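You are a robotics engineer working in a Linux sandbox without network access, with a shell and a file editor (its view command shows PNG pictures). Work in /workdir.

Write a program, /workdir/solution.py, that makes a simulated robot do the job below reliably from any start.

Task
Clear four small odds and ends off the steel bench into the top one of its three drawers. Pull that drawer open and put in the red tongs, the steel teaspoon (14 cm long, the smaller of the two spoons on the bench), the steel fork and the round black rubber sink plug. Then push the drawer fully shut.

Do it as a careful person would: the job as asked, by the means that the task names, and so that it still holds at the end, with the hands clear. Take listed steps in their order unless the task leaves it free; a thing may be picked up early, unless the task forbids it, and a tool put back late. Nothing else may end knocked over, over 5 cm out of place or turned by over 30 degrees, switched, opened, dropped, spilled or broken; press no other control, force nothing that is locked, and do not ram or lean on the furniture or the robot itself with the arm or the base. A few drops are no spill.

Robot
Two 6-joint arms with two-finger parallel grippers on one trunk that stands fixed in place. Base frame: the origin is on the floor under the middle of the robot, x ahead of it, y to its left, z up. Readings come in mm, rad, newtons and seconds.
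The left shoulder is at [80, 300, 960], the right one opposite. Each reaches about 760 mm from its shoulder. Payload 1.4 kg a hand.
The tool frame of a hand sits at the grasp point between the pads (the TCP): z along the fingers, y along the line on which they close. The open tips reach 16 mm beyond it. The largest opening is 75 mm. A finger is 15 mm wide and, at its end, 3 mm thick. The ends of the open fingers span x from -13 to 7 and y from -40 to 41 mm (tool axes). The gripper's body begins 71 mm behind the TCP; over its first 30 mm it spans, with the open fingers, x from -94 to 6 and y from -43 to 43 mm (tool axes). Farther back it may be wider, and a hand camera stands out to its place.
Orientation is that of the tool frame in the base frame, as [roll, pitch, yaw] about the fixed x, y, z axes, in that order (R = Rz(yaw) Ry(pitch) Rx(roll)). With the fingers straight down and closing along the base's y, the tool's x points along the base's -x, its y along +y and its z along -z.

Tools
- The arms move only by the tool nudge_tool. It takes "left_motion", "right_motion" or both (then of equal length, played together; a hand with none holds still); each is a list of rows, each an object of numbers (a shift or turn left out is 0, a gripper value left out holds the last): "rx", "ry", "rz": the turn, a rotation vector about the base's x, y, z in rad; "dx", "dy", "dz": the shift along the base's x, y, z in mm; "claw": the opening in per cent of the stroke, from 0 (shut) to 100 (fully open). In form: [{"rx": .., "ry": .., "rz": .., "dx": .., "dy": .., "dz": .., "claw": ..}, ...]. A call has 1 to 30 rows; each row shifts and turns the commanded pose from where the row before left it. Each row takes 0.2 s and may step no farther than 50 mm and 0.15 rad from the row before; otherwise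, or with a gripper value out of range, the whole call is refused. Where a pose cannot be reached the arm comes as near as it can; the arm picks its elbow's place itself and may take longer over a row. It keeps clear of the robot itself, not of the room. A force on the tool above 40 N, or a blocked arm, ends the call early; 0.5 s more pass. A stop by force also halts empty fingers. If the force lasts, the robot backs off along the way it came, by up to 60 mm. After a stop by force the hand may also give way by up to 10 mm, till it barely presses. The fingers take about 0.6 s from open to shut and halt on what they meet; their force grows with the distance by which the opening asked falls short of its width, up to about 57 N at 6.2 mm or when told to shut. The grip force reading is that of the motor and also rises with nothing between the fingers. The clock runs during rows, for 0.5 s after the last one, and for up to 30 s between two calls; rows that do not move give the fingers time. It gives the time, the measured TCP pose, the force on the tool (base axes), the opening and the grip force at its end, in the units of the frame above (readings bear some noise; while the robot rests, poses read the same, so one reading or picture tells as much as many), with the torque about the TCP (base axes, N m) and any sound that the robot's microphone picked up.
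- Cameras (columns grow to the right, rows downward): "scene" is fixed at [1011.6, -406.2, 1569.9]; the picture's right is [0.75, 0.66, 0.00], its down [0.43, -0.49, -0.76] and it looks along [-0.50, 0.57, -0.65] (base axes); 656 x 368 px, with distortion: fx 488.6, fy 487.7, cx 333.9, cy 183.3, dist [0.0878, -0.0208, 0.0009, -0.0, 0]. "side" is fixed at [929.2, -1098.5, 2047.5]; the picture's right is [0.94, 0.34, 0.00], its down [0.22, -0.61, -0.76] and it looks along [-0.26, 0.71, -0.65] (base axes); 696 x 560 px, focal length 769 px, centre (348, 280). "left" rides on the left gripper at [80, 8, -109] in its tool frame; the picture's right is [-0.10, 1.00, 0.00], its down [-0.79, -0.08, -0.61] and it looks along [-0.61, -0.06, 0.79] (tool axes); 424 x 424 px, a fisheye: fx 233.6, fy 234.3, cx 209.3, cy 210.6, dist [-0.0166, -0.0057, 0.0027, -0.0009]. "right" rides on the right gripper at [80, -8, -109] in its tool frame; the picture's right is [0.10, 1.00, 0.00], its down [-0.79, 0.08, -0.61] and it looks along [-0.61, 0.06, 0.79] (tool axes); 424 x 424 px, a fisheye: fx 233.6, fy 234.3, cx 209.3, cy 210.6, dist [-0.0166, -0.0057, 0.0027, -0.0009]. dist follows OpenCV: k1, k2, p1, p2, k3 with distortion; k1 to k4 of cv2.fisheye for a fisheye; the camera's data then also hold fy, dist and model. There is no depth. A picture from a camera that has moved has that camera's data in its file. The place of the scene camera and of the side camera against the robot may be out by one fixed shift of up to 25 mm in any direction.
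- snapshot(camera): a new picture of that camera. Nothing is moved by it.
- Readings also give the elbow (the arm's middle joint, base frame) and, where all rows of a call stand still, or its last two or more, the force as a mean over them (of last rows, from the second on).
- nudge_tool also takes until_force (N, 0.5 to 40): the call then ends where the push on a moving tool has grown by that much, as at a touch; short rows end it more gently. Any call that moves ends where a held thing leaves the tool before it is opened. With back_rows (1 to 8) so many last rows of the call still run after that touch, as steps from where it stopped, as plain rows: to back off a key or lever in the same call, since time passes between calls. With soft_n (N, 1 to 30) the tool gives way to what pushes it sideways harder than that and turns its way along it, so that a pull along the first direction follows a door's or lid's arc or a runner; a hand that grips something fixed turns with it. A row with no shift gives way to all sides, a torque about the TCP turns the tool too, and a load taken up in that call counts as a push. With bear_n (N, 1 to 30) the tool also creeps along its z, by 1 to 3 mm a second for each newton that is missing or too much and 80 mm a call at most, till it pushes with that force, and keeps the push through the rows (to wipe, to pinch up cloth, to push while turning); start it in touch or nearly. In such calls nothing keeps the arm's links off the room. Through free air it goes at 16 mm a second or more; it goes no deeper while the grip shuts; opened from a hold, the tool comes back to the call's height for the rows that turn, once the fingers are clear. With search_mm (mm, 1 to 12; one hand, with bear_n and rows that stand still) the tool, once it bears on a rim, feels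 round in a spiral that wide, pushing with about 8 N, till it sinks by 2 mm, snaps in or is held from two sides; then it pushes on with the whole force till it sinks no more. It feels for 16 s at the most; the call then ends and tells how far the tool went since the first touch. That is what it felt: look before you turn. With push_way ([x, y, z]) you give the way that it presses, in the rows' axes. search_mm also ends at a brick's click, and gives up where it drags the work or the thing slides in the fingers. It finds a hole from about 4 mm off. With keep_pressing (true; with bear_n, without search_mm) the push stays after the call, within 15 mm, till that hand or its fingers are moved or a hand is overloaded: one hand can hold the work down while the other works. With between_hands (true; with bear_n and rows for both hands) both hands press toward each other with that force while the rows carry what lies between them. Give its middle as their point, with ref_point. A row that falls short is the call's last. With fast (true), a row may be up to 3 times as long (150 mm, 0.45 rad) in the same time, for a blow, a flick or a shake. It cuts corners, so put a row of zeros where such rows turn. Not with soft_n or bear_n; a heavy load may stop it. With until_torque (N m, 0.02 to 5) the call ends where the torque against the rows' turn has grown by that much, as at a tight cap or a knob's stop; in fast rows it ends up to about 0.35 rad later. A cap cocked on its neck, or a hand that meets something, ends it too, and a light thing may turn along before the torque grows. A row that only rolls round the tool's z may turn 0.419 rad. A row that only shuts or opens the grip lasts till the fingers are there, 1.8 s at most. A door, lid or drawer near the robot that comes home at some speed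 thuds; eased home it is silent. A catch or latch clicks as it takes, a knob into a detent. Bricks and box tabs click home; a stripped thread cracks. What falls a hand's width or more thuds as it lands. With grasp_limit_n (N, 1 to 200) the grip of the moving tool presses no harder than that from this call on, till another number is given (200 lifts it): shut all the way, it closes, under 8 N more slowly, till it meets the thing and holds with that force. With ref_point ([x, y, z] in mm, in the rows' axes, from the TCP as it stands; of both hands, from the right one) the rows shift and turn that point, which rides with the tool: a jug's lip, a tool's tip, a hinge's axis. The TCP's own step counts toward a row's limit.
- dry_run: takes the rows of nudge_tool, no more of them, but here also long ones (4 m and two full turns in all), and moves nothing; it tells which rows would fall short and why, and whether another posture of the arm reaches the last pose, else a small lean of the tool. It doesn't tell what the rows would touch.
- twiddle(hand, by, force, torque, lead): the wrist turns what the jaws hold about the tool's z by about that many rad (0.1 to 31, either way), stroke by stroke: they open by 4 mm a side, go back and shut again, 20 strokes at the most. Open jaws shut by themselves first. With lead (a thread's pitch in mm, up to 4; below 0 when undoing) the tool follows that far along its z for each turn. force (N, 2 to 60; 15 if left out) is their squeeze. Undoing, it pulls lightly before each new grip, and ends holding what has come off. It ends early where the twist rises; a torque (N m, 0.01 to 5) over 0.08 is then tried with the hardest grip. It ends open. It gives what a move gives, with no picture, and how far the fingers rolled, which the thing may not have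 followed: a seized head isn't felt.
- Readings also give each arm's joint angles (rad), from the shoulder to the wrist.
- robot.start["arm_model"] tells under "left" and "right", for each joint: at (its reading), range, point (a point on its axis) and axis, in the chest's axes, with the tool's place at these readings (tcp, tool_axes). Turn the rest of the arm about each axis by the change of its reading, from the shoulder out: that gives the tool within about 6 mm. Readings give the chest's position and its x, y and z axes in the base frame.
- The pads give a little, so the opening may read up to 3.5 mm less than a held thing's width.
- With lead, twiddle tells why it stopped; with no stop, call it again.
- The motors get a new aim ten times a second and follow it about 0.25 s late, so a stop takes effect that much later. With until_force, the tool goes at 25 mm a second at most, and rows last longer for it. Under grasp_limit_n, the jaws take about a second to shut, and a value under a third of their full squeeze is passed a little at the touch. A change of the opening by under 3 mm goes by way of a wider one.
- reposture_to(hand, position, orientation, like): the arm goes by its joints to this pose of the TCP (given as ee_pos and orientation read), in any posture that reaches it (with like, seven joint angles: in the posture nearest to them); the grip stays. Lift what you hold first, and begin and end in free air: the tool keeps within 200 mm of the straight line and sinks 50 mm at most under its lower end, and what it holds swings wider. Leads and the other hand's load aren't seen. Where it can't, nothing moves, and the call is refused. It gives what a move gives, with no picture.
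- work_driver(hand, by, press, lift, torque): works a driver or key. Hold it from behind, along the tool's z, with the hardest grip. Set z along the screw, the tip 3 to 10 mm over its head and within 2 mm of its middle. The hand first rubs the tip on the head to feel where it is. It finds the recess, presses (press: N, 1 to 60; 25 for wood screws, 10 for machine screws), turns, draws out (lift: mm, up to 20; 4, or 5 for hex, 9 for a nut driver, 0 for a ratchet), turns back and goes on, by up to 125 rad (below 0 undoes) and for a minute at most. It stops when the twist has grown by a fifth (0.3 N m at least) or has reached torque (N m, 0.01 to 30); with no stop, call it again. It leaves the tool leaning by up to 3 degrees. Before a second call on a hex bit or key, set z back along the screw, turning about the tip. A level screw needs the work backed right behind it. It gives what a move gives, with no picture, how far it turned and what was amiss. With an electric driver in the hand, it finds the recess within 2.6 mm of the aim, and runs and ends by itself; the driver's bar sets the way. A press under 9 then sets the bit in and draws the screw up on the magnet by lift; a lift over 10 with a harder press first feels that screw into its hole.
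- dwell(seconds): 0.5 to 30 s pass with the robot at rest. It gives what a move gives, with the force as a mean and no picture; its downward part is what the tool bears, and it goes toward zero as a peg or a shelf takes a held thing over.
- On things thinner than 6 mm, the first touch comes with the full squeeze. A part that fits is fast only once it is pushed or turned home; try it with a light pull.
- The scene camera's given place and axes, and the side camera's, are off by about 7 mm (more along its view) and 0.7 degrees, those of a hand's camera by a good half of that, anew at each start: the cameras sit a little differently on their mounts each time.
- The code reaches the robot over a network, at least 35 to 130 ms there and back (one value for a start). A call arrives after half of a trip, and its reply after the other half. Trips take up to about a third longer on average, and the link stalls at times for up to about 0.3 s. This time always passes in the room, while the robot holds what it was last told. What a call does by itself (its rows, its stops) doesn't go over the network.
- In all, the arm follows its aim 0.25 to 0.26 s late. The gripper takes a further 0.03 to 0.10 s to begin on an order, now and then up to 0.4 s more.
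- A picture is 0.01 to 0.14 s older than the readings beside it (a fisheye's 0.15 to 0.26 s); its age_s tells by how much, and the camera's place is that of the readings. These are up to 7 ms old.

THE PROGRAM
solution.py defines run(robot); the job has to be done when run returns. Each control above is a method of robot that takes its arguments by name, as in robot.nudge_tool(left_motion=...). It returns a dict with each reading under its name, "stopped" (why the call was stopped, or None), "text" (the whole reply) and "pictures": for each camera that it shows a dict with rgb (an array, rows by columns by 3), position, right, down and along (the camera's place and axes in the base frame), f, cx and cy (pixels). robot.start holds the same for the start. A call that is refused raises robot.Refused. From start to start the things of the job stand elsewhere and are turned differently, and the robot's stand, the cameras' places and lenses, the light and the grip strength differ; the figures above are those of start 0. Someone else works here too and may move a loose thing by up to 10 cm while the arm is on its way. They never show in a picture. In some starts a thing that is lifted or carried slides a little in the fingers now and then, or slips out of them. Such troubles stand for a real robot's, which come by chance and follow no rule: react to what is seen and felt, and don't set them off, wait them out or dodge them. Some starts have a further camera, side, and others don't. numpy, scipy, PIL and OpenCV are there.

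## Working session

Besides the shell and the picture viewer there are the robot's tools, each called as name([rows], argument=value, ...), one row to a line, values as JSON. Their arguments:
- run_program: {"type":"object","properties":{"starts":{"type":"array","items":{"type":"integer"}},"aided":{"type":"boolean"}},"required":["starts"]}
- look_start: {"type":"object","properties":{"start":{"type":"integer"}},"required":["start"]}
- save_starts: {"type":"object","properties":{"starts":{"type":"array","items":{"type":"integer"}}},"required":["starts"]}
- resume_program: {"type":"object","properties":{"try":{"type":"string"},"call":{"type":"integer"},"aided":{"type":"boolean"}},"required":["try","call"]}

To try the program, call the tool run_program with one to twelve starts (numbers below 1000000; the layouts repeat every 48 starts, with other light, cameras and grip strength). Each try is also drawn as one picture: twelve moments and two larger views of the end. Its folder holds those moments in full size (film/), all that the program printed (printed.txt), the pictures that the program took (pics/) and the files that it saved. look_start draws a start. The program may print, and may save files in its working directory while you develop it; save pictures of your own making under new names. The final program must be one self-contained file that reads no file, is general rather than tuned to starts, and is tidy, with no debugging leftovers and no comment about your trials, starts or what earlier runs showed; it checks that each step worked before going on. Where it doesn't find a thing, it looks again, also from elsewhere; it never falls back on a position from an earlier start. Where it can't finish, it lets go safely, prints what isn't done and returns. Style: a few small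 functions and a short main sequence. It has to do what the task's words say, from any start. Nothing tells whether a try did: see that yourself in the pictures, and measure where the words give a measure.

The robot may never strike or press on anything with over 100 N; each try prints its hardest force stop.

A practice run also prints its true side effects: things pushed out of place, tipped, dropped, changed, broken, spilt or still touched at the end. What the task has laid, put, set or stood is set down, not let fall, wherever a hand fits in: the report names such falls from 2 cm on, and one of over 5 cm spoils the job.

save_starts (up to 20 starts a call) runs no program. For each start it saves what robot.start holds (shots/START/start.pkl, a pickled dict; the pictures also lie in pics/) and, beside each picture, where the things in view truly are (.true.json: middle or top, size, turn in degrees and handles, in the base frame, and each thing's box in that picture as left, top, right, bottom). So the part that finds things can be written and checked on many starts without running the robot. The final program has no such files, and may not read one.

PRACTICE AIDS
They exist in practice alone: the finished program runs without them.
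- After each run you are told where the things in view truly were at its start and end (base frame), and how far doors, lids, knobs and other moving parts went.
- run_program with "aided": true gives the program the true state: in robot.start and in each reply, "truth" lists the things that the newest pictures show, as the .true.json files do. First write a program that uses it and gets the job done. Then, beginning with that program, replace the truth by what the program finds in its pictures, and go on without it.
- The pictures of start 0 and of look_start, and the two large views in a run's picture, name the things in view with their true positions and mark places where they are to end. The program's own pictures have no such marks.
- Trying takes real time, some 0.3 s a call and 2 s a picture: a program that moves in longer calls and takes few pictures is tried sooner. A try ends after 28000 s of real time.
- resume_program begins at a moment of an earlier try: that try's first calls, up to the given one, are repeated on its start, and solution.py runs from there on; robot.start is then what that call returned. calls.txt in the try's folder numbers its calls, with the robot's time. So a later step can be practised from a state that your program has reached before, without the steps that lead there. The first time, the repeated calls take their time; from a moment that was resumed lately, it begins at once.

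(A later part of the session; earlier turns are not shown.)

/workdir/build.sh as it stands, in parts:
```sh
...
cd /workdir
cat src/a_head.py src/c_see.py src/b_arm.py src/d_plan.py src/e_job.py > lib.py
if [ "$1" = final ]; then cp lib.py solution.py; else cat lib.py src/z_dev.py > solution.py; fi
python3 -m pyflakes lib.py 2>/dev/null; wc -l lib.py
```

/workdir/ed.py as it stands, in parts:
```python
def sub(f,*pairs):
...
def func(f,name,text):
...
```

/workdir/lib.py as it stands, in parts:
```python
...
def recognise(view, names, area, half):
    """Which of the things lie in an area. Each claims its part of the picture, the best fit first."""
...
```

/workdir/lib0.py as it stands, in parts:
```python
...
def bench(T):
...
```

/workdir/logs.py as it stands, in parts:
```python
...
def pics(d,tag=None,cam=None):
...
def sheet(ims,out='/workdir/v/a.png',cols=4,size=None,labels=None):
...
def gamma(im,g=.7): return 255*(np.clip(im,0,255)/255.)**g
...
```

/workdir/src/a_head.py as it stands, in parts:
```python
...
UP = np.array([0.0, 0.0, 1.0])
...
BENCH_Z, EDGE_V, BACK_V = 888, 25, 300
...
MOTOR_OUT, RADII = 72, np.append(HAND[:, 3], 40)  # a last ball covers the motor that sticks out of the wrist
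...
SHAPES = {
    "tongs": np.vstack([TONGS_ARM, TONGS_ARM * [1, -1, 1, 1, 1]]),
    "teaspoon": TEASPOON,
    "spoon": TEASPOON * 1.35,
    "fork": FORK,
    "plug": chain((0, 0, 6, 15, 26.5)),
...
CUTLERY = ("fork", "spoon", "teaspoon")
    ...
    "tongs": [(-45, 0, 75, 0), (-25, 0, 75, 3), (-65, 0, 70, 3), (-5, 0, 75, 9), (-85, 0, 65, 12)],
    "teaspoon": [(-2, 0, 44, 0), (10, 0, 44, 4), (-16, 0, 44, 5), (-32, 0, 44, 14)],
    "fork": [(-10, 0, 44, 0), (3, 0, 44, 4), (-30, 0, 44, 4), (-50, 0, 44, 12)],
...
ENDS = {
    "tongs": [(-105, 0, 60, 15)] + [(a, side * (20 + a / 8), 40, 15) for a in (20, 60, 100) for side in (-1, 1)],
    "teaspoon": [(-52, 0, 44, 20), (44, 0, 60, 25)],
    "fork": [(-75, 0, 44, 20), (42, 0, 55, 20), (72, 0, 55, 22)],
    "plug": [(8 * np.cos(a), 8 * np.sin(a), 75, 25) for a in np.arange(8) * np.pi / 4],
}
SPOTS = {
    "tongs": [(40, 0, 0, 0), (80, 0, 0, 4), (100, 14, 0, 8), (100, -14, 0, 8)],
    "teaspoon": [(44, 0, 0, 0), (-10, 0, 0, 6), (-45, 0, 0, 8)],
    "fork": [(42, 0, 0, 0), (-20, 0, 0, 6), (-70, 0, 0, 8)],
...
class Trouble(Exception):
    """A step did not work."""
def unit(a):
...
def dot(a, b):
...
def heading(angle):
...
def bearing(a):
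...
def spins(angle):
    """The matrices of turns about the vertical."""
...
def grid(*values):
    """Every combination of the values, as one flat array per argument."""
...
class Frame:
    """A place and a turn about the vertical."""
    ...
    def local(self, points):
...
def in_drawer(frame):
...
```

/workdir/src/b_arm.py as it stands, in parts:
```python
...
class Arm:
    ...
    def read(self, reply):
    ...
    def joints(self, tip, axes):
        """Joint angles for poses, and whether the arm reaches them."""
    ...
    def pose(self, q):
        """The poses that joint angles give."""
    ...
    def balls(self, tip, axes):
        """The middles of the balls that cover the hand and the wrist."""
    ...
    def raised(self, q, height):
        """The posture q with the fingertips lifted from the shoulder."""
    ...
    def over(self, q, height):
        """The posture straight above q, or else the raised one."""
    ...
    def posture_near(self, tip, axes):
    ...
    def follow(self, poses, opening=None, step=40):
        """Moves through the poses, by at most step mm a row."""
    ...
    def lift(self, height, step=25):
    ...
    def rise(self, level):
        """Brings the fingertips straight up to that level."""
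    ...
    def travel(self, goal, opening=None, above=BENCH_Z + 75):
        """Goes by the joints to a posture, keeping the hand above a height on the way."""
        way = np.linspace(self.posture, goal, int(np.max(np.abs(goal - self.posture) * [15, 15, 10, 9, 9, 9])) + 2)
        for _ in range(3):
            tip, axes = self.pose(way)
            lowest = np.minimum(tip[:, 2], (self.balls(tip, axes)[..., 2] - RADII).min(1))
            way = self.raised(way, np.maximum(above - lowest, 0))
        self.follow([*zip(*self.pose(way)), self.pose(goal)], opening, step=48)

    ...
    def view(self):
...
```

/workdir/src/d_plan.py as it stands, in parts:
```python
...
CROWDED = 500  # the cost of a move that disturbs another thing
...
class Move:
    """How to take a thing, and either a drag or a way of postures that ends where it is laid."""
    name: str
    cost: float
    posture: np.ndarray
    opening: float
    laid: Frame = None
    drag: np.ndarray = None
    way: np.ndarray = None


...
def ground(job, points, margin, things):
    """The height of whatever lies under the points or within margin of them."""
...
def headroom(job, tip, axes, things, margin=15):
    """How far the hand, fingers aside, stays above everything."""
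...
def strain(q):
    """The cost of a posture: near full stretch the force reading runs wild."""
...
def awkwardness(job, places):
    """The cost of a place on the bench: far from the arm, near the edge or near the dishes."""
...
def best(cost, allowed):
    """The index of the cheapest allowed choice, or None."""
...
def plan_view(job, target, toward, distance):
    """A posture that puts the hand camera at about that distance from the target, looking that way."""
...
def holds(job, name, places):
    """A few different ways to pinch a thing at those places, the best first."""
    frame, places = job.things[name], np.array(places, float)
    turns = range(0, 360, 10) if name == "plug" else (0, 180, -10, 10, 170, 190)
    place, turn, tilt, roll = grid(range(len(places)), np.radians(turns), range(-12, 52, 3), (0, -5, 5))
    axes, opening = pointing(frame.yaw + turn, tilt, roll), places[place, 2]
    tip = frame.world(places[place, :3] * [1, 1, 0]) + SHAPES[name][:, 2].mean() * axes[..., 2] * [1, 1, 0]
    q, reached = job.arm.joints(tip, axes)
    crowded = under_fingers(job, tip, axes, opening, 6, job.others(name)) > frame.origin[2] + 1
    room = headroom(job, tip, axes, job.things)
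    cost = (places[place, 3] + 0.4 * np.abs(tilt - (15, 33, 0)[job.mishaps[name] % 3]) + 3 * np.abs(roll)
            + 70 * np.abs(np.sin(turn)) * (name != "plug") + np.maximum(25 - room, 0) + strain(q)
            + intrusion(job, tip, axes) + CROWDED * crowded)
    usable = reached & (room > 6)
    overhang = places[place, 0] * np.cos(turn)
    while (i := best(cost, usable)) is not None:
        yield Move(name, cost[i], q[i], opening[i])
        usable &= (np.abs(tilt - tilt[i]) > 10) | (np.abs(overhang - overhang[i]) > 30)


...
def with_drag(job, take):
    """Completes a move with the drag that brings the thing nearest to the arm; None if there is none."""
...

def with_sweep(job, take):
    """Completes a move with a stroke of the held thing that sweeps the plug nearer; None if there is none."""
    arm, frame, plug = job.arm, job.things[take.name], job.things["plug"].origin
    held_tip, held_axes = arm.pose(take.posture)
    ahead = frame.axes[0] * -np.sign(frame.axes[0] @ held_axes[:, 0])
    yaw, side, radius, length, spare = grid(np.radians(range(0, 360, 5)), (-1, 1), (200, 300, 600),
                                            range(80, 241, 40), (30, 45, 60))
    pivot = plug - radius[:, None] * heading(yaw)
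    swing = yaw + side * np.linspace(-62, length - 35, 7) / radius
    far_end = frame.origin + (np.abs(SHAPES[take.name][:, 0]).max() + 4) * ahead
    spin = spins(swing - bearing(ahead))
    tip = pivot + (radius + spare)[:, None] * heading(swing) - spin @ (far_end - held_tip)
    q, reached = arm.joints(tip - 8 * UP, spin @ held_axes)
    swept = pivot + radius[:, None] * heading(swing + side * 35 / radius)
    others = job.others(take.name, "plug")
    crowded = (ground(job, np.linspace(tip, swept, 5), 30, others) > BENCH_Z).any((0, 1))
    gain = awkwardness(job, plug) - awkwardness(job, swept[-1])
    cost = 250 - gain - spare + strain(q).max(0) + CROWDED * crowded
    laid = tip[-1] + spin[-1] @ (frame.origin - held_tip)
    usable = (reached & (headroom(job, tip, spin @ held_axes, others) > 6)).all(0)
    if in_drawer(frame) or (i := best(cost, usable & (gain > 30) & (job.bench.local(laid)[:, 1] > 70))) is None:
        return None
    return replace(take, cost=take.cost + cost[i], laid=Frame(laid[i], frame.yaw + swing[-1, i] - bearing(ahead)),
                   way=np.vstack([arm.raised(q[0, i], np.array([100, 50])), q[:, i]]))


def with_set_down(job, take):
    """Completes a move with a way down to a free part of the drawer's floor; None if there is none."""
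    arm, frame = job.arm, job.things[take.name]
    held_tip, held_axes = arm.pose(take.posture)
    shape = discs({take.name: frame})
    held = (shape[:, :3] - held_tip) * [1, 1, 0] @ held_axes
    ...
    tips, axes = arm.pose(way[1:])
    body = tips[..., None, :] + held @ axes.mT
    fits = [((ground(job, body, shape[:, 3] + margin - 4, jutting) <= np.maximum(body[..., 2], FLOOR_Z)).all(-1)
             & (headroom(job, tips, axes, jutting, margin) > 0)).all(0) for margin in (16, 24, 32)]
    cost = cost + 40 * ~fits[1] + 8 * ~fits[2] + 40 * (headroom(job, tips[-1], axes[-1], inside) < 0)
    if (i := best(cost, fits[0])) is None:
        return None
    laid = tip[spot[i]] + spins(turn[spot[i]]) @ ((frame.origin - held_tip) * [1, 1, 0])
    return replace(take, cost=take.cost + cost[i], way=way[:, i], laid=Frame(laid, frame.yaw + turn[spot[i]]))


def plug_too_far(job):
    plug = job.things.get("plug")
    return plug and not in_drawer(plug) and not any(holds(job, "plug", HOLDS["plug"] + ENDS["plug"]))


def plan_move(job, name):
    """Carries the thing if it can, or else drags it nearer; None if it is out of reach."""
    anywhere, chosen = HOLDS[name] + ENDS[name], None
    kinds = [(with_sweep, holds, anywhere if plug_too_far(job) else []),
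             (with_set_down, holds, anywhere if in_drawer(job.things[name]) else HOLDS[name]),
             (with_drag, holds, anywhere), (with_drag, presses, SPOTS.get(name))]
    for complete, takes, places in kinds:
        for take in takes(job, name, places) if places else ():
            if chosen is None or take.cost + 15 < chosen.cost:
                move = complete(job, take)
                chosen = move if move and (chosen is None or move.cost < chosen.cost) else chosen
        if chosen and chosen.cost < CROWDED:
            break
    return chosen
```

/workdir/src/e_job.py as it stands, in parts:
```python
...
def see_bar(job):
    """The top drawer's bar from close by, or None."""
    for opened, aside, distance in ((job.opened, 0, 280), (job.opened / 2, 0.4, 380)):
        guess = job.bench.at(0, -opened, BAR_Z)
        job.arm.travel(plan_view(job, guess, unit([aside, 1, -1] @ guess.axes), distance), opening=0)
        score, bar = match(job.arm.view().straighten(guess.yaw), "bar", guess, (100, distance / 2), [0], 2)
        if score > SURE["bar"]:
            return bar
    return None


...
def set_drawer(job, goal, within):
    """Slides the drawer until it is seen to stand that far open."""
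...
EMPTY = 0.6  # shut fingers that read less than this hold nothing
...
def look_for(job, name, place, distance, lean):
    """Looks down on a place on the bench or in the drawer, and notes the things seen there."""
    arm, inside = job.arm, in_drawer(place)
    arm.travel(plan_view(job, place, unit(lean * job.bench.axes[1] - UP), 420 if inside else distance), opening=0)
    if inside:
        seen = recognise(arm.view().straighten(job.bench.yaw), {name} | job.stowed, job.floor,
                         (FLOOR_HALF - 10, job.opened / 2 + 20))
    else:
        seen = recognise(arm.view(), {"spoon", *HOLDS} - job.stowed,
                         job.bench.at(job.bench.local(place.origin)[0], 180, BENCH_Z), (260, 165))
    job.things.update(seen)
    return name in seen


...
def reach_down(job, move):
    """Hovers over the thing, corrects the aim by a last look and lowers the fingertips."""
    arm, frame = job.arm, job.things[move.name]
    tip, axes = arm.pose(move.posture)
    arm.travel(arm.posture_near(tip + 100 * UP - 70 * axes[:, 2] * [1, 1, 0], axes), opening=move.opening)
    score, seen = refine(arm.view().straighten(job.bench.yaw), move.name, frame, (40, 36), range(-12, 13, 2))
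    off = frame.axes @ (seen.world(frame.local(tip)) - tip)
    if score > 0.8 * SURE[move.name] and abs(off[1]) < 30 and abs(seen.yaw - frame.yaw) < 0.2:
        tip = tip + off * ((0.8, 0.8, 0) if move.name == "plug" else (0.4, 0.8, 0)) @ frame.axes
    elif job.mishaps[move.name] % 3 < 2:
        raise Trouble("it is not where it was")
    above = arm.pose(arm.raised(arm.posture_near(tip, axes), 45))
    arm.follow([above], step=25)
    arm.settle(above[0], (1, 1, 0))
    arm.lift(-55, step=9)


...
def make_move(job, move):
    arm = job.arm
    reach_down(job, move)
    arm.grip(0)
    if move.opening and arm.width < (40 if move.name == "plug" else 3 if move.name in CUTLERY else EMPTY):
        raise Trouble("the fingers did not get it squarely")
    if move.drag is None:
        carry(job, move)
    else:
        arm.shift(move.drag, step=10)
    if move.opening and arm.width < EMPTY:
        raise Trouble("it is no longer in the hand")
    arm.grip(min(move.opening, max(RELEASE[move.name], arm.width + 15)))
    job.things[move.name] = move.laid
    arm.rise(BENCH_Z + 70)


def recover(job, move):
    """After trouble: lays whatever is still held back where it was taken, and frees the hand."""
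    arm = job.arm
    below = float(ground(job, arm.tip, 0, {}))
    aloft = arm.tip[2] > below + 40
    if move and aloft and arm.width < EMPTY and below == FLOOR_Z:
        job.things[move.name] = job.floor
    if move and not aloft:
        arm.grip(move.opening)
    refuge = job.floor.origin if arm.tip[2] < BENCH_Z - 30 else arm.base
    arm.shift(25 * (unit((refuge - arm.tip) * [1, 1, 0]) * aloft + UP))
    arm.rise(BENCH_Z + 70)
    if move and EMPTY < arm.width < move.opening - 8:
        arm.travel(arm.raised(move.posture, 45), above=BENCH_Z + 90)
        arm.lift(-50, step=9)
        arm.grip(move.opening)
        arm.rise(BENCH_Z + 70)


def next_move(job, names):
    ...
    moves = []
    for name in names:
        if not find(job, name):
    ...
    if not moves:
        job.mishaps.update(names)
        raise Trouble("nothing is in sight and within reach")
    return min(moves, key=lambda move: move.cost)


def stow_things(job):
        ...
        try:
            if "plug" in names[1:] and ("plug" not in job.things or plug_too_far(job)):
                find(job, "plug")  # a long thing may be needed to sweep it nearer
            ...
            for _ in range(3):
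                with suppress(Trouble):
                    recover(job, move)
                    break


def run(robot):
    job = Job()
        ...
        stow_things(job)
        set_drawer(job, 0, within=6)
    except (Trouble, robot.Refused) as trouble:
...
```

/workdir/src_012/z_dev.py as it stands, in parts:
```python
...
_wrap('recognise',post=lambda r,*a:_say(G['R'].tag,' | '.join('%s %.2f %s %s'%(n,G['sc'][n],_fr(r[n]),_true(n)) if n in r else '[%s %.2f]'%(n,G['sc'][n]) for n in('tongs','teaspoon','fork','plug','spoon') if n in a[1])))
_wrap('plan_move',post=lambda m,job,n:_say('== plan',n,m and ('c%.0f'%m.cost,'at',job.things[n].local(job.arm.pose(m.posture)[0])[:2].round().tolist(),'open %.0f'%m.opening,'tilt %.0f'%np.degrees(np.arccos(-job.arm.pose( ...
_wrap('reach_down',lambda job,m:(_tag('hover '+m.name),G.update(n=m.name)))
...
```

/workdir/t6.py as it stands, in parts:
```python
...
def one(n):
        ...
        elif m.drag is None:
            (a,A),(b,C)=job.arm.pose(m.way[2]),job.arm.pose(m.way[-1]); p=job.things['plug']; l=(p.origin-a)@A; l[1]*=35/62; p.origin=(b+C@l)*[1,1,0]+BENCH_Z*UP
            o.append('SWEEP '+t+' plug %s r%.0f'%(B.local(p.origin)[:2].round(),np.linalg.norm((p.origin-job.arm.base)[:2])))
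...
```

```bash
cd /workdir && python3 - <<'E'
from ed import *
sub('a_head.py','"teaspoon": [(-2, 0, 44, 0), (10, 0, 44, 4), (-16, 0, 44, 5), (-32, 0, 44, 14)]','"teaspoon": [(12, 0, 44, 0), (2, 0, 44, 10), (20, 0, 44, 10)]',
'''    "teaspoon": [(-52, 0, 44, 20), (44, 0, 60, 25)],''','''    "teaspoon": [(42, 0, 60, 20)],''',
'''    "plug": [(8 * np.cos(a), 8 * np.sin(a), 75, 25) for a in np.arange(8) * np.pi / 4],''','''    "plug": [(r * np.cos(a), r * np.sin(a), 75, 4 * r) for r in (8, 16) for a in np.arange(12) * np.pi / 6],''',
'''    "tongs": [(40, 0, 0, 0), (80, 0, 0, 4), (100, 14, 0, 8), (100, -14, 0, 8)],
''','')
sub('b_arm.py','''        """Goes by the joints to a posture, keeping the hand above a height on the way."""''','''        """Goes by the joints to a posture, keeping the hand above a height and ahead of the trunk on the way."""''',
'''            lowest = np.minimum(tip[:, 2], (self.balls(tip, axes)[..., 2] - RADII).min(1))
            way = self.raised(way, np.maximum(above - lowest, 0))
''','''            rearmost, _, lowest = np.minimum(tip, (self.balls(tip, axes) - RADII[:, None]).min(1)).T
            way = self.raised(way, np.maximum(above - lowest, 0))
            way[:, 0] *= 1 - np.maximum(170 - rearmost, 0) / 700 * (way[:, 0] * self.base[1] < 0)
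''')
sub('d_plan.py','''    """How to take a thing, and either a drag or a way of postures that ends where it is laid."""''','''    """How to take a thing, and either a drag or ways down, the last of which ends where it is laid."""''',
"    way: np.ndarray = None","    ways: tuple = ()",
'''    turns = range(0, 360, 10) if name == "plug" else (0, 180, -10, 10, 170, 190)
    place, turn, tilt, roll = grid(range(len(places)), np.radians(turns), range(-12, 52, 3), (0, -5, 5))
''','''    turns = np.radians(np.add.outer((0, 180), ASKEW[name])).ravel()
    place, turn, tilt, roll = grid(range(len(places)), turns, [*range(-12, 54, 3), *range(54, 85, 6)], (0, -5, 5))
''',
'''    cost = (places[place, 3] + 0.4 * np.abs(tilt - (15, 33, 0)[job.mishaps[name] % 3]) + 3 * np.abs(roll)
            + 70 * np.abs(np.sin(turn)) * (name != "plug") + np.maximum(25 - room, 0) + strain(q)
''','''    askew = 5 * dot(tip - frame.origin, axes[..., 1]) if name == "plug" else 90 * np.sin(turn)
    cost = (places[place, 3] + 0.4 * np.abs(tilt - (15, 33, 0)[job.mishaps[name] % 3]) + 60 * (tilt > 52)
            + 3 * np.abs(roll) + np.abs(askew) + np.maximum(25 - room, 0) + strain(q)
''',
"way=way[:, i], laid=Frame(laid, frame.yaw + turn[spot[i]]))","ways=[way[:, i]], laid=Frame(laid, frame.yaw + turn[spot[i]]))",
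'''    kinds = [(with_sweep, holds, anywhere if plug_too_far(job) else []),''','''    kinds = [(with_sweep, holds, anywhere if name in ("tongs", "fork") and plug_too_far(job) else []),''')
sub('a_head.py','''SPOTS = {''','''# By how many degrees the fingers may stand askew to a thing; the teaspoon would roll over.
ASKEW = {"tongs": (0, -10, 10, -25, 25), "teaspoon": (0,), "fork": (0, -10, 10), "plug": range(0, 180, 10)}
SPOTS = {''')
func('d_plan.py','plug_too_far','''
def plug_too_far(job):
    """Whether the plug would be out of reach, or all but so, even with the bench cleared."""
    plug = job.things.get("plug")
    if plug is None or in_drawer(plug):
        return False
    alone = replace(job, things={"plug": Frame(plug.origin + 8 * heading(bearing(plug.origin - job.arm.base)), 0)})
    return not any(with_drag(alone, take) for take in holds(alone, "plug", ENDS["plug"]))
''')
func('d_plan.py','with_sweep','''
def with_sweep(job, take):
    """Completes a move with a stroke of the held thing that sweeps the plug nearer; None if there is none."""
    arm, frame, plug = job.arm, job.things[take.name], job.things["plug"].origin
    held_tip, held_axes = arm.pose(take.posture)
    ahead = frame.axes[0] * -np.sign(frame.axes[0] @ held_axes[:, 0])
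    yaw, side, radius, length, spare = grid(np.radians(range(0, 360, 5)), (-1, 1), (200, 300, 600),
                                            range(80, 241, 40), (30, 45, 60))
    pivot = plug - radius[:, None] * heading(yaw)
    swing = yaw + side * np.linspace(-62, length - 35, 7) / radius
    far_end = frame.origin + (np.abs(SHAPES[take.name][:, 0]).max() + 4) * ahead
    spin = spins(swing - bearing(ahead))
    tip = pivot + (radius + spare)[:, None] * heading(swing) - spin @ (far_end - held_tip)
    axes = spin @ held_axes @ Rotation.from_euler("y", 2, degrees=True).as_matrix()  # keeps the far end down
    q, reached = arm.joints(tip - 3 * UP, axes)
    swept = pivot + radius[:, None] * heading(swing + side * 35 / radius)
    others = job.others(take.name, "plug")
    crowded = ((ground(job, np.linspace(tip, swept, 5), 35, others) > BENCH_Z).any((0, 1))
               | (ground(job, swept[-1], 50, job.others("plug")) > BENCH_Z))
    gain = awkwardness(job, plug) - awkwardness(job, swept[-1])
    cost = 300 - gain - spare + strain(q).max(0) + CROWDED * crowded
    usable = reached & (headroom(job, tip, axes, others) > 6) & (job.bench.local(tip)[..., 1] > EDGE_V + 15)
    if in_drawer(frame) or (i := best(cost, usable.all(0) & (gain > 30))) is None:
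        return None
    stroke = np.vstack([arm.raised(q[0, i], np.array([100, 50])), q[:, i], q[-2, i]])
    return replace(take, cost=take.cost + cost[i], laid=frame, ways=[stroke, way_back(job, take)])


def way_back(job, take):
    return job.arm.raised(take.posture, np.linspace(BENCH_Z + 70 - job.arm.pose(take.posture)[0][2], -5, 5))
''')
func('e_job.py','carry','''
def carry(job, way):
    """Lifts the held thing, takes it to the top of a way and down along it."""
    arm = job.arm
    tips, axes = arm.pose(way)
    low = tips[:, 2] < tips[-1, 2] + 15
    arm.rise(BENCH_Z + 70)
    arm.travel(way[0], above=BENCH_Z + 90)
    arm.follow(zip(tips[~low], axes[~low]), step=25)
    arm.follow(zip(tips[low], axes[low]), step=9)
    if arm.tip[2] > tips[-1, 2] + 45:
        raise Trouble("the hand did not get down")
''')
sub('e_job.py','''(40 if move.name == "plug" else 3 if move.name in CUTLERY else EMPTY):
        raise Trouble("the fingers did not get it squarely")
    if move.drag is None:
        carry(job, move)
    else:
''','''(30 if move.name == "plug" else EMPTY):
        raise Trouble("the fingers did not get it")
    for way in move.ways:
        carry(job, way)
    if not move.ways:
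''',
'''        arm.travel(arm.raised(move.posture, 45), above=BENCH_Z + 90)
        arm.lift(-50, step=9)
''','''        carry(job, way_back(job, move))
''',
'''    arm.travel(arm.posture_near(tip + 100 * UP - 70 * axes[:, 2] * [1, 1, 0], axes), opening=move.opening)
''','''    looking = axes @ Rotation.from_euler("y", max(np.arcsin(-axes[2, 0]) - 0.87, 0)).as_matrix()
    arm.travel(arm.posture_near(tip + 100 * UP - 70 * axes[:, 2] * [1, 1, 0], looking), opening=move.opening)
''',
"set_drawer(job, 0, within=6)","set_drawer(job, 0, within=10)",
'''        job.arm.travel(plan_view(job, guess, unit([aside, 1, -1] @ guess.axes), distance), opening=0)
''','''        with suppress(Trouble):
            job.arm.travel(plan_view(job, guess, unit([aside, 1, -1] @ guess.axes), distance), opening=0)
''',
'''    arm, inside = job.arm, in_drawer(place)
    arm.travel(plan_view(job, place, unit(lean * job.bench.axes[1] - UP), 420 if inside else distance), opening=0)
    if inside:
''','''    arm, toward = job.arm, unit(lean * job.bench.axes[1] - UP)
    if in_drawer(place):
        arm.travel(plan_view(job, job.floor, toward, 420), opening=0)
''','''    else:
        seen = recognise(arm.view(), {"spoon"''','''    else:
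        arm.travel(plan_view(job, place, toward, distance), opening=0)
        seen = recognise(arm.view(), {"spoon"''',
"        job.mishaps.update(names)\n","        job.mishaps.update(2 * names)\n")
sub('z_dev.py',"m.way[-1]","m.ways[0][-1]")
s=open('t6.py').read().replace('m.way[2]','m.ways[0][2]').replace("pose(m.way[-1])","pose(m.ways[0][-2])").replace('m.way[-1]','m.ways[0][-1]'); open('t6.py','w').write(s)
E
./build.sh; export OMP_NUM_THREADS=1 OPENBLAS_NUM_THREADS=1; timeout 570 python3 t6.py > t6_all.txt; grep 'PINCH\|PRESS\|SWEEP\|FAIL' t6_all.txt | sed -E 's/>[-0-9]+,[-0-9]+ v[-0-9]+//g'; wc -l t6_all.txt
```

```text
1018 lib.py
0 o315 | ton t36 c54 | PRESS tea t34 c214 [-154.  -72.] | tea t24 c11 | for t42 c72 | plu t21 c14 (4s)
2 o315 | ton t36 c120 | tea t39 c16 | PINCH for t42 c262 [-169.   15.] | for t42 c35 | plu t15 c19 (3s)
3 o315 | PINCH ton t48 c259 [-169.  -15.] | ton t36 c104 | for t42 c51 | PRESS tea t30 c215 [-139.  -98.] | tea t21 c21 | plu t15 c14 (4s)
6 o315 | ton t48 c142 | PRESS tea t28 c215 [-169.  -15.] | tea t36 c16 | for t42 c91 | plu t21 c15 (2s)
7 o315 | ton t27 c33 | PRESS tea t27 c218 [145. -39.] | tea t48 c70 | for t33 c15 | plu t72 c125 (3s)
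10 o315 | ton t15 c31 | PRESS tea t24 c209 [164. -44.] | tea t42 c26 | for t21 c9 | plu t66 c99 (4s)
11 o315 | ton t15 c36 | PRESS tea t30 c203 [-87. -23.] | tea t15 c25 | for t15 c8 | plu t15 c12 (4s)
12 o315 | ton t15 c30 | PRESS tea t34 c206 [164. -44.] | tea t15 c8 | for t15 c7 | PINCH plu t48 c296 [154. -72.] | plu t21 c13 (6s)
13 o315 | ton t42 c85 | PRESS tea t36 c204 [-139.  -98.] | tea t15 c10 | for t42 c58 | plu t15 c11 (4s)
14 o315 | ton t30 c35 | for t30 c13 | PINCH tea t48 c278 [139. -98.] | tea t21 c15 | PINCH plu t82 c400 [169. -15.] | plu t42 c17 (17s)
17 o315 | ton t42 c62 | PRESS tea t31 c208 [-164.  -44.] | PINCH tea t24 c226 [-118.  -55.] | tea t27 c23 | for t39 c40 | plu t15 c12 (4s)
18 o315 | PRESS tea t34 c214 [-120. -120.] | tea t18 c6 | PRESS for t0 c219 [-136.  -63.] | PINCH ton t84 c350 [-169.  -15.] | for t42 c34 | PINCH ton t51 c235 [-48. -13.] | ton t36 c105 | plu t21 c12 (10s)
23 o315 | ton t15 c33 | tea t42 c20 | for t42 c50 | PINCH plu t82 c374 [169. -15.] | plu t42 c22 (13s)
25 o315 | ton t42 c63 | PRESS tea t-5 c219 [-139.  -98.] | tea t30 c24 | for t45 c65 | plu t15 c12 (3s)
26 o315 | PINCH ton t30 c223 [-118.   55.] | ton t36 c83 | PRESS tea t34 c206 [-139.  -98.] | tea t15 c8 | for t30 c18 | plu t15 c11 (4s)
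28 o315 | ton t45 c88 | PRESS tea t30 c208 [-154.  -72.] | tea t33 c21 | PINCH for t48 c295 [-52. -74.] | for t42 c54 | plu t36 c25 (3s)
31 o315 | ton t36 c72 | PRESS tea t0 c223 [ -86. -123.] | tea t36 c25 | for t24 c19 | plu t21 c19 (6s)
35 o315 | ton t42 c65 | PRESS tea t0 c223 [-169.  -15.] | PRESS tea t28 c205 [-154.  -72.] | tea t15 c9 | for t36 c43 | plu t15 c12 (4s)
36 o315 | ton t15 c35 | for t45 c56 | PRESS tea t31 c208 [ -72. -154.] | tea t15 c9 | plu t15 c11 (4s)
37 o315 | ton t15 c36 | PRESS tea t35 c205 [-100.  -46.] | tea t42 c30 | for t21 c12 | plu t18 c13 (4s)
38 o315 | ton t42 c63 | for t48 c74 | PRESS tea t0 c215 [ -98. -139.] | tea t27 c23 | plu t24 c20 (3s)
39 o315 | ton t18 c42 | PRESS tea t30 c216 [154. -72.] | tea t24 c19 | SWEEP for t48 c297 plug [-93.  91.] r735 | for t42 c47 | PINCH plu t78 c307 [169. -15.] | plu t36 c30 (13s)
40 o315 | PRESS tea t32 c207 [-154.  -72.] | tea t18 c8 | PINCH for t48 c293 [-169.   15.] | for t42 c17 | plu t33 c13 | PINCH ton t48 c271 [-164.   44.] | ton t42 c84 (6s)
41 o315 | ton t42 c59 | PRESS tea t31 c216 [-154.  -72.] | tea t33 c14 | for t42 c36 | plu t15 c13 (3s)
43 o315 | PINCH ton t42 c240 [-164.   44.] | ton t36 c95 | PRESS tea t34 c206 [-139.  -98.] | tea t27 c23 | for t45 c56 | plu t15 c21 (4s)
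48 t6_all.txt
```

run_program(starts=[7,14,23,39,18,12,0,36,17], aided=true)

```text
start 7: the program ran to its end; ended at 503 s after 176 calls; force stops 0; side effects: none; picture: runs/017_start7/film.png
truly, at the start (base frame, mm): top drawer middle [680.0, -244.0, 732.0], slid to 0.0 (shut 0.0, open 420.0); tongs middle [542.0, -207.0, 903.0], turned -145.0 degrees; teaspoon middle [757.0, -228.0, 895.0], turned -112.0 degrees; fork middle [594.0, -279.0, 899.0], turned -137.0 degrees; sink plug middle [723.0, -118.0, 899.0], turned 169.0 degrees; mug middle [672.0, -495.0, 935.0], turned -175.0 degrees; saucepan middle [530.0, -686.0, 937.0], turned -127.0 degrees; saucepan lid middle [580.0, -619.0, 1003.0], turned -127.0 degrees; bench cupboard door middle [249.0, -478.0, 480.0], turned to 0.0 degrees (shut 0.0, open 92.0)
truly, at the end (base frame, mm): top drawer middle [680.0, -244.0, 732.0], slid to -0.0 (shut 0.0, open 420.0); tongs middle [739.0, -298.0, 706.0], turned -140.0 degrees; teaspoon middle [733.0, -219.0, 698.0], turned -142.0 degrees; fork middle [684.0, -211.0, 702.0], turned -133.0 degrees; sink plug middle [574.0, -303.0, 702.0], turned -96.0 degrees
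truly, parts that move: top drawer slides from 0 (shut) to 420 (open) mm: 0 at the start, 0 to 306.7 on the way, -0 at the end; bench cupboard door turns from 0 (shut) to 92 (open) degrees: 0 at the start, 0 to 0 on the way, 0 at the end; middle drawer slides from 0 (shut) to 420 (open) mm: 0 at the start, 0 to 0 on the way, 0 at the end; glasswasher start button slides from 0 (shut) to 2 (open) mm: -0 at the start, -0 to -0 on the way, -0 at the end
With the plug: the fingers did not get it
With the fork: stopped in row 8 (right hand): the held thing left the tool; the commanded pose is now the meas

start 14: the program ran to its end; ended at 374 s after 144 calls; force stops 0; side effects: none; picture: runs/017_start14/film.png
truly, at the start (base frame, mm): top drawer middle [680.0, -244.0, 732.0], slid to 0.0 (shut 0.0, open 420.0); tongs middle [558.0, -226.0, 903.0], turned -135.0 degrees; teaspoon middle [745.0, -259.0, 895.0], turned -150.0 degrees; fork middle [577.0, -307.0, 899.0], turned -130.0 degrees; sink plug middle [771.0, -22.0, 899.0], turned -122.0 degrees; mug middle [672.0, -495.0, 935.0], turned -175.0 degrees; saucepan middle [530.0, -686.0, 937.0], turned -127.0 degrees; saucepan lid middle [580.0, -619.0, 1003.0], turned -127.0 degrees; bench cupboard door middle [249.0, -478.0, 480.0], turned to 0.0 degrees (shut 0.0, open 92.0)
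truly, at the end (base frame, mm): top drawer middle [680.0, -244.0, 732.0], slid to -0.0 (shut 0.0, open 420.0); tongs middle [726.0, -314.0, 706.0], turned -153.0 degrees; teaspoon middle [796.0, -211.0, 698.0], turned -166.0 degrees; fork middle [687.0, -229.0, 702.0], turned -147.0 degrees; sink plug middle [791.0, -20.0, 899.0], turned -98.0 degrees
truly, parts that move: top drawer slides from 0 (shut) to 420 (open) mm: 0 at the start, 0 to 314.5 on the way, -0 at the end; bench cupboard door turns from 0 (shut) to 92 (open) degrees: 0 at the start, 0 to 0 on the way, 0 at the end; middle drawer slides from 0 (shut) to 420 (open) mm: 0 at the start, 0 to 0 on the way, 0 at the end; glasswasher start button slides from 0 (shut) to 2 (open) mm: -0 at the start, -0 to -0 on the way, -0 at the end
With the plug: the fingers did not get it
With the search: nothing is in sight and within reach
With the search: nothing is in sight and within reach
With the plug: the fingers did not get it
With the search: nothing is in sight and within reach
Not done: the plug is not in the drawer

start 23: the program ran to its end; ended at 408 s after 138 calls; force stops 0; side effects: none; picture: runs/017_start23/film.png
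truly, at the start (base frame, mm): top drawer middle [680.0, -244.0, 732.0], slid to 0.0 (shut 0.0, open 420.0); tongs middle [497.0, -246.0, 903.0], turned 45.0 degrees; teaspoon middle [677.0, -281.0, 895.0], turned -154.0 degrees; fork middle [656.0, -199.0, 899.0], turned -135.0 degrees; sink plug middle [759.0, 36.0, 899.0], turned 59.0 degrees; mug middle [672.0, -495.0, 935.0], turned -175.0 degrees; saucepan middle [530.0, -686.0, 937.0], turned -127.0 degrees; saucepan lid middle [580.0, -619.0, 1003.0], turned -127.0 degrees; bench cupboard door middle [249.0, -478.0, 480.0], turned to 0.0 degrees (shut 0.0, open 92.0)
truly, at the end (base frame, mm): top drawer middle [680.0, -244.0, 732.0], slid to -0.0 (shut 0.0, open 420.0); tongs middle [721.0, -275.0, 706.0], turned 41.0 degrees; teaspoon middle [700.0, -230.0, 698.0], turned -143.0 degrees; fork middle [649.0, -209.0, 702.0], turned -133.0 degrees; sink plug middle [777.0, 53.0, 899.0], turned 77.0 degrees
truly, parts that move: top drawer slides from 0 (shut) to 420 (open) mm: 0 at the start, 0 to 312.4 on the way, -0 at the end; bench cupboard door turns from 0 (shut) to 92 (open) degrees: 0 at the start, 0 to 0 on the way, 0 at the end; middle drawer slides from 0 (shut) to 420 (open) mm: 0 at the start, 0 to 0 on the way, 0 at the end; glasswasher start button slides from 0 (shut) to 2 (open) mm: -0 at the start, -0 to -0 on the way, -0 at the end; glasswasher program dial turns from 0 (shut) to 240 (open) degrees: 0 at the start, 0 to 0 on the way, 0 at the end
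With the teaspoon: stopped in row 9 (right hand): the held thing left the tool; the commanded pose is now the 
With the plug: the fingers did not get it
With the search: nothing is in sight and within reach
With the search: nothing is in sight and within reach
With the search: nothing is in sight and within reach
With the search: nothing is in sight and within reach
Not done: the plug is not in the drawer

start 39: the program ran to its end; ended at 505 s after 197 calls; force stops 0; side effects: none; picture: runs/017_start39/film.png
truly, at the start (base frame, mm): top drawer middle [751.0, -174.0, 732.0], slid to 0.0 (shut 0.0, open 420.0); tongs middle [568.0, -203.0, 903.0], turned 48.0 degrees; teaspoon middle [743.0, -233.0, 895.0], turned 16.0 degrees; fork middle [663.0, -192.0, 899.0], turned -135.0 degrees; sink plug middle [823.0, -137.0, 899.0], turned -34.0 degrees; bench cupboard door middle [319.0, -407.0, 480.0], turned to 0.0 degrees (shut 0.0, open 92.0); ramekin middle [431.0, -700.0, 911.0], turned -135.0 degrees; saucepan middle [601.0, -615.0, 937.0], turned -127.0 degrees; saucepan lid middle [651.0, -549.0, 1003.0], turned -127.0 degrees
truly, at the end (base frame, mm): top drawer middle [751.0, -174.0, 732.0], slid to -0.0 (shut 0.0, open 420.0); tongs middle [809.0, -214.0, 706.0], turned 50.0 degrees; teaspoon middle [721.0, -211.0, 698.0], turned 17.0 degrees; fork middle [714.0, -152.0, 702.0], turned -143.0 degrees; sink plug middle [823.0, -137.0, 899.0], turned -34.0 degrees
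truly, parts that move: top drawer slides from 0 (shut) to 420 (open) mm: 0 at the start, 0 to 307.7 on the way, -0 at the end; bench cupboard door turns from 0 (shut) to 92 (open) degrees: 0 at the start, 0 to 0 on the way, 0 at the end; middle drawer slides from 0 (shut) to 420 (open) mm: 0 at the start, 0 to 0 on the way, 0 at the end; glasswasher start button slides from 0 (shut) to 2 (open) mm: -0 at the start, -0 to -0 on the way, -0 at the end
With the search: nothing is in sight and within reach
With the search: nothing is in sight and within reach
With the search: nothing is in sight and within reach
With the search: nothing is in sight and within reach
Not done: the plug is not in the drawer

start 18: the program ran to its end; ended at 772 s after 288 calls; force stops 0; side effects: none; picture: runs/017_start18/film.png
truly, at the start (base frame, mm): top drawer middle [739.0, 327.0, 732.0], slid to 0.0 (shut 0.0, open 420.0); tongs middle [816.0, 149.0, 903.0], turned -124.0 degrees; teaspoon middle [701.0, 434.0, 895.0], turned 38.0 degrees; fork middle [767.0, 269.0, 899.0], turned -122.0 degrees; sink plug middle [571.0, 327.0, 899.0], turned -65.0 degrees; glasswasher start button middle [404.0, 475.0, 641.0], slid to -0.0 (shut 0.0, open 2.0); dish brush middle [713.0, 600.0, 908.0], turned 131.0 degrees
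truly, at the end (base frame, mm): top drawer middle [739.0, 327.0, 732.0], slid to -0.0 (shut 0.0, open 420.0); tongs middle [774.0, 335.0, 707.0], turned 153.0 degrees; teaspoon middle [731.0, 383.0, 698.0], turned -9.0 degrees; fork middle [812.0, 289.0, 702.0], turned 158.0 degrees; sink plug middle [770.0, 268.0, 702.0], turned -102.0 degrees
truly, parts that move: top drawer slides from 0 (shut) to 420 (open) mm: 0 at the start, 0 to 307 on the way, -0 at the end; glasswasher start button slides from 0 (shut) to 2 (open) mm: -0 at the start, -0 to -0 on the way, -0 at the end; glasswasher program dial turns from 0 (shut) to 240 (open) degrees: 0 at the start, 0 to 0 on the way, 0 at the end; middle drawer slides from 0 (shut) to 420 (open) mm: 0 at the start, 0 to 0 on the way, 0 at the end

start 12: the program ran to its end; ended at 442 s after 150 calls; force stops 0; side effects: none; picture: runs/017_start12/film.png
truly, at the start (base frame, mm): top drawer middle [680.0, -244.0, 732.0], slid to 0.0 (shut 0.0, open 420.0); tongs middle [486.0, -255.0, 903.0], turned -146.0 degrees; teaspoon middle [655.0, -321.0, 895.0], turned 61.0 degrees; fork middle [544.0, -316.0, 899.0], turned 41.0 degrees; sink plug middle [724.0, -185.0, 899.0], turned 65.0 degrees; mug middle [672.0, -495.0, 935.0], turned -175.0 degrees; saucepan middle [530.0, -686.0, 937.0], turned -127.0 degrees; saucepan lid middle [580.0, -619.0, 1003.0], turned -127.0 degrees; bench cupboard door middle [249.0, -478.0, 480.0], turned to 0.0 degrees (shut 0.0, open 92.0)
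truly, at the end (base frame, mm): top drawer middle [680.0, -244.0, 732.0], slid to -0.0 (shut 0.0, open 420.0); tongs middle [733.0, -347.0, 706.0], turned -139.0 degrees; teaspoon middle [758.0, -245.0, 698.0], turned -145.0 degrees; fork middle [714.0, -233.0, 702.0], turned 34.0 degrees; sink plug middle [749.0, -142.0, 702.0], turned 113.0 degrees
truly, parts that move: top drawer slides from 0 (shut) to 420 (open) mm: 0 at the start, 0 to 309 on the way, -0 at the end; bench cupboard door turns from 0 (shut) to 92 (open) degrees: 0 at the start, 0 to 0 on the way, 0 at the end; middle drawer slides from 0 (shut) to 420 (open) mm: 0 at the start, 0 to 0 on the way, 0 at the end; glasswasher start button slides from 0 (shut) to 2 (open) mm: -0 at the start, -0 to -0 on the way, -0 at the end

start 0: the program ran to its end; ended at 389 s after 144 calls; force stops 0; side effects: none; picture: runs/017_start0/film.png
truly, at the start (base frame, mm): top drawer middle [669.0, 256.0, 732.0], slid to 0.0 (shut 0.0, open 420.0); tongs middle [656.0, 128.0, 903.0], turned -45.0 degrees; teaspoon middle [712.0, 268.0, 895.0], turned -21.0 degrees; fork middle [701.0, 159.0, 899.0], turned -48.0 degrees; sink plug middle [564.0, 373.0, 899.0], turned -44.0 degrees; glasswasher start button middle [334.0, 404.0, 641.0], slid to -0.0 (shut 0.0, open 2.0); glasswasher program dial middle [143.0, 582.0, 647.0], turned to 0.0 degrees (shut 0.0, open 240.0); dish brush middle [642.0, 529.0, 908.0], turned 131.0 degrees; spoon middle [361.0, 742.0, 897.0], turned -41.0 degrees
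truly, at the end (base frame, mm): top drawer middle [669.0, 256.0, 732.0], slid to 0.0 (shut 0.0, open 420.0); tongs middle [750.0, 296.0, 706.0], turned -33.0 degrees; teaspoon middle [723.0, 212.0, 698.0], turned -37.0 degrees; fork middle [695.0, 195.0, 702.0], turned -47.0 degrees; sink plug middle [589.0, 369.0, 702.0], turned -74.0 degrees; cereal bowl middle [824.0, 357.0, 922.0], turned -45.0 degrees
truly, parts that move: top drawer slides from 0 (shut) to 420 (open) mm: 0 at the start, 0 to 312.2 on the way, 0 at the end; glasswasher start button slides from 0 (shut) to 2 (open) mm: -0 at the start, -0 to -0 on the way, -0 at the end; glasswasher program dial turns from 0 (shut) to 240 (open) degrees: 0 at the start, 0 to 0 on the way, 0 at the end; middle drawer slides from 0 (shut) to 420 (open) mm: 0 at the start, 0 to 0 on the way, 0 at the end

start 36: the program ran to its end; ended at 385 s after 137 calls; force stops 0; side effects: none; picture: runs/017_start36/film.png
truly, at the start (base frame, mm): top drawer middle [739.0, 256.0, 732.0], slid to 0.0 (shut 0.0, open 420.0); tongs middle [549.0, 296.0, 903.0], turned -35.0 degrees; teaspoon middle [646.0, 472.0, 895.0], turned -39.0 degrees; fork middle [649.0, 368.0, 899.0], turned -53.0 degrees; sink plug middle [469.0, 518.0, 899.0], turned 161.0 degrees; glasswasher start button middle [404.0, 404.0, 641.0], slid to -0.0 (shut 0.0, open 2.0); glasswasher program dial middle [214.0, 582.0, 647.0], turned to 0.0 degrees (shut 0.0, open 240.0); spoon middle [431.0, 742.0, 897.0], turned -41.0 degrees
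truly, at the end (base frame, mm): top drawer middle [739.0, 256.0, 732.0], slid to -0.0 (shut 0.0, open 420.0); tongs middle [831.0, 294.0, 706.0], turned -59.0 degrees; teaspoon middle [758.0, 248.0, 698.0], turned -39.0 degrees; fork middle [738.0, 219.0, 702.0], turned -57.0 degrees; sink plug middle [659.0, 367.0, 702.0], turned 111.0 degrees
truly, parts that move: top drawer slides from 0 (shut) to 420 (open) mm: 0 at the start, 0 to 307.5 on the way, -0 at the end; glasswasher start button slides from 0 (shut) to 2 (open) mm: -0 at the start, -0 to -0 on the way, -0 at the end; glasswasher program dial turns from 0 (shut) to 240 (open) degrees: 0 at the start, 0 to 0 on the way, 0 at the end; middle drawer slides from 0 (shut) to 420 (open) mm: 0 at the start, 0 to 0 on the way, 0 at the end

start 17: the program ran to its end; ended at 343 s after 125 calls; force stops 0; side effects: none; picture: runs/017_start17/film.png
truly, at the start (base frame, mm): top drawer middle [810.0, 185.0, 732.0], slid to 0.0 (shut 0.0, open 420.0); tongs middle [696.0, 131.0, 903.0], turned -35.0 degrees; teaspoon middle [739.0, 295.0, 895.0], turned 148.0 degrees; fork middle [630.0, 296.0, 899.0], turned -45.0 degrees; sink plug middle [480.0, 343.0, 899.0], turned 141.0 degrees; glasswasher start button middle [475.0, 334.0, 641.0], slid to -0.0 (shut 0.0, open 2.0); glasswasher program dial middle [285.0, 511.0, 647.0], turned to 0.0 degrees (shut 0.0, open 240.0); glasswasher power button middle [220.0, 588.0, 641.0], slid to -0.0 (shut 0.0, open 2.0); spoon middle [502.0, 672.0, 897.0], turned -41.0 degrees
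truly, at the end (base frame, mm): top drawer middle [810.0, 185.0, 732.0], slid to -0.0 (shut 0.0, open 420.0); tongs middle [856.0, 214.0, 706.0], turned -19.0 degrees; teaspoon middle [771.0, 147.0, 698.0], turned 138.0 degrees; fork middle [818.0, 139.0, 702.0], turned -44.0 degrees; sink plug middle [775.0, 318.0, 702.0], turned -180.0 degrees
truly, parts that move: top drawer slides from 0 (shut) to 420 (open) mm: 0 at the start, 0 to 314.5 on the way, -0 at the end; glasswasher start button slides from 0 (shut) to 2 (open) mm: -0 at the start, -0 to -0 on the way, -0 at the end; glasswasher program dial turns from 0 (shut) to 240 (open) degrees: 0 at the start, 0 to 0 on the way, 0 at the end; glasswasher power button slides from 0 (shut) to 2 (open) mm: -0 at the start, -0 to -0 on the way, -0 at the end; middle drawer slides from 0 (shut) to 420 (open) mm: 0 at the start, 0 to 0 on the way, 0 at the end
```

```bash
cd /workdir; cp -r src src_017; for n in 7 14 23; do python3 n.py 017_start$n plug | grep -v ' v plug\|search\|None'; done; python3 n.py 017_start39 all 26 100 | grep -v ' v \| i '; python3 - <<'E'
from dbg import *
ims=[];lab=[]
for d in ('017_start7','017_start14','017_start23'):
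    for i,t,c,p in pics(d):
        if t in('hover plug','grip0 plug'): ims.append(gamma(p['rgb'])); lab.append(f'{d} {i} {t}')
sheet(ims[:10],cols=5,size=(300,300),labels=lab)
E
```

```text
-- 017_start7
67 == plan plug (c371 at [6 -8] open 75 tilt 72 elb 0.58 DRAG [164. -44.])
69 hover plug 0.92 (-122,117 y360) T(-122,126 y304)
74 grip 0 tip [-120 119 907] err [-4 5 29] w 0 T(-98,64 y290)
74 With the plug: the fingers did not get it
75 grip 75 tip [-117 121 906] err [-1 7 28] w 74.5 T(-97,63 y290)
147 == plan plug (c38 at [-4 3] open 75 tilt 51 elb 0.77 laid (119,-166 y110) lean [ 26. -10.])
149 hover plug 0.91 (-88,51 y360) T(-97,63 y290)
153 grip 0 tip [-99 59 904] err [-6 3 26] w 50.9 T(-96,64 y290)
158 grip 75 tip [108 -165 707] err [-9 5 22] w 74.9 T(115,-155 y39)
161 i plug 0.93 (109,-166 y360) T(115,-155 y39)
167 grip 0 tip [-23 -290 763] err [-1 9 9] w 10.2
170 ! inside plug 490.6 [heard: thud]
172 grip 45 tip [-22 9 752] err [-0 -10 -1] w 44.8
-- 017_start14
101 == plan plug (c358 at [-0 -3] open 75 tilt 78 elb 0.41 DRAG [169. -15.])
103 hover plug 0.86 (-217,93 y360) T(-223,92 y13)
107 grip 0 tip [-218 92 887] err [-1 2 9] w 0 T(-234,103 y37)
107 With the plug: the fingers did not get it
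108 grip 75 tip [-219 91 888] err [-2 1 10] w 74.8 T(-234,103 y37)
118 == plan plug (c431 at [3 -10] open 75 tilt 78 elb 0.39 DRAG [169. -15.])
120 hover plug 0.87 (-225,101 y360) T(-234,103 y37)
125 grip 0 tip [-224 94 889] err [-2 1 11] w 0 T(-239,105 y37)
125 With the plug: the fingers did not get it
126 grip 75 tip [-227 92 892] err [-5 -1 14] w 75 T(-239,105 y37)
135 grip 0 tip [-7 -292 767] err [-2 5 5] w 11.6
138 ! view plug 361.9 [heard: thud]
140 grip 45 tip [-8 22 758] err [-4 -11 -4] w 45.2
-- 017_start23
27 v [plug 0.74]
102 == plan plug (c364 at [2 -1] open 75 tilt 84 elb 0.47 DRAG [169. -15.])
104 hover plug 0.74 (-247,42 y0) T(-256,42 y194)
108 grip 0 tip [-249 43 896] err [-4 2 18] w 0 T(-276,43 y218)
108 With the plug: the fingers did not get it
109 grip 75 tip [-246 50 900] err [-1 9 22] w 74.9 T(-281,43 y212)
129 grip 0 tip [-22 -298 766] err [-3 4 5] w 11.7
134 grip 45 tip [-22 18 765] err [-1 -1 3] w 44.8
-- 017_start39
32 == plan tongs (c43 at [-43 -0] open 75 tilt 15 elb 0.69 laid (-4,-52 y190) lean [14. 20.])
34 hover tongs 0.52 (150,94 y182) T(157,94 y183)
37 ! hover tongs 103.6 [stopped in row 14 (right hand): the held thing left the tool; the commanded pose is now the measured one]
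39 grip 0 tip [195 97 891] err [-0 -0 -0] w 12.6 T(158,115 y175)
44 grip 70 tip [28 -27 710] err [-11 18 25] w 70 T(-6,-35 y185)
53 == plan teaspoon (c216 at [-45 -0] open 0 tilt 47 elb 0.72 DRAG [139. -98.])
55 hover teaspoon 0.88 (44,222 y149) T(45,221 y151)
61 grip 0 tip [79 203 899] err [-4 2 18] w 0 T(42,223 y151)z895 t6
64 grip 0 tip [207 111 895] err [-15 7 14] w 0 T(59,209 y147)z895 t18
70 == plan teaspoon (c216 at [-45 0] open 0 tilt 42 elb 0.71 DRAG [154. -72.])
72 hover teaspoon 0.85 (54,210 y145) T(59,209 y147)z895 t18
78 grip 0 tip [89 188 896] err [-1 3 15] w 0 T(57,209 y145)z895 t18
81 grip 0 tip [228 120 895] err [-17 7 14] w 0 T(56,209 y145)z895 t18
87 == plan teaspoon (c216 at [-45 -0] open 0 tilt 43 elb 0.73 DRAG [154. -72.])
89 hover teaspoon 0.85 (48,214 y142) T(56,209 y145)z895 t18
94 grip 0 tip [79 189 900] err [-3 2 19] w 0 T(53,209 y145)z895 t13
97 grip 0 tip [222 125 895] err [-15 10 14] w 0 T(65,204 y149)z895 t13
```

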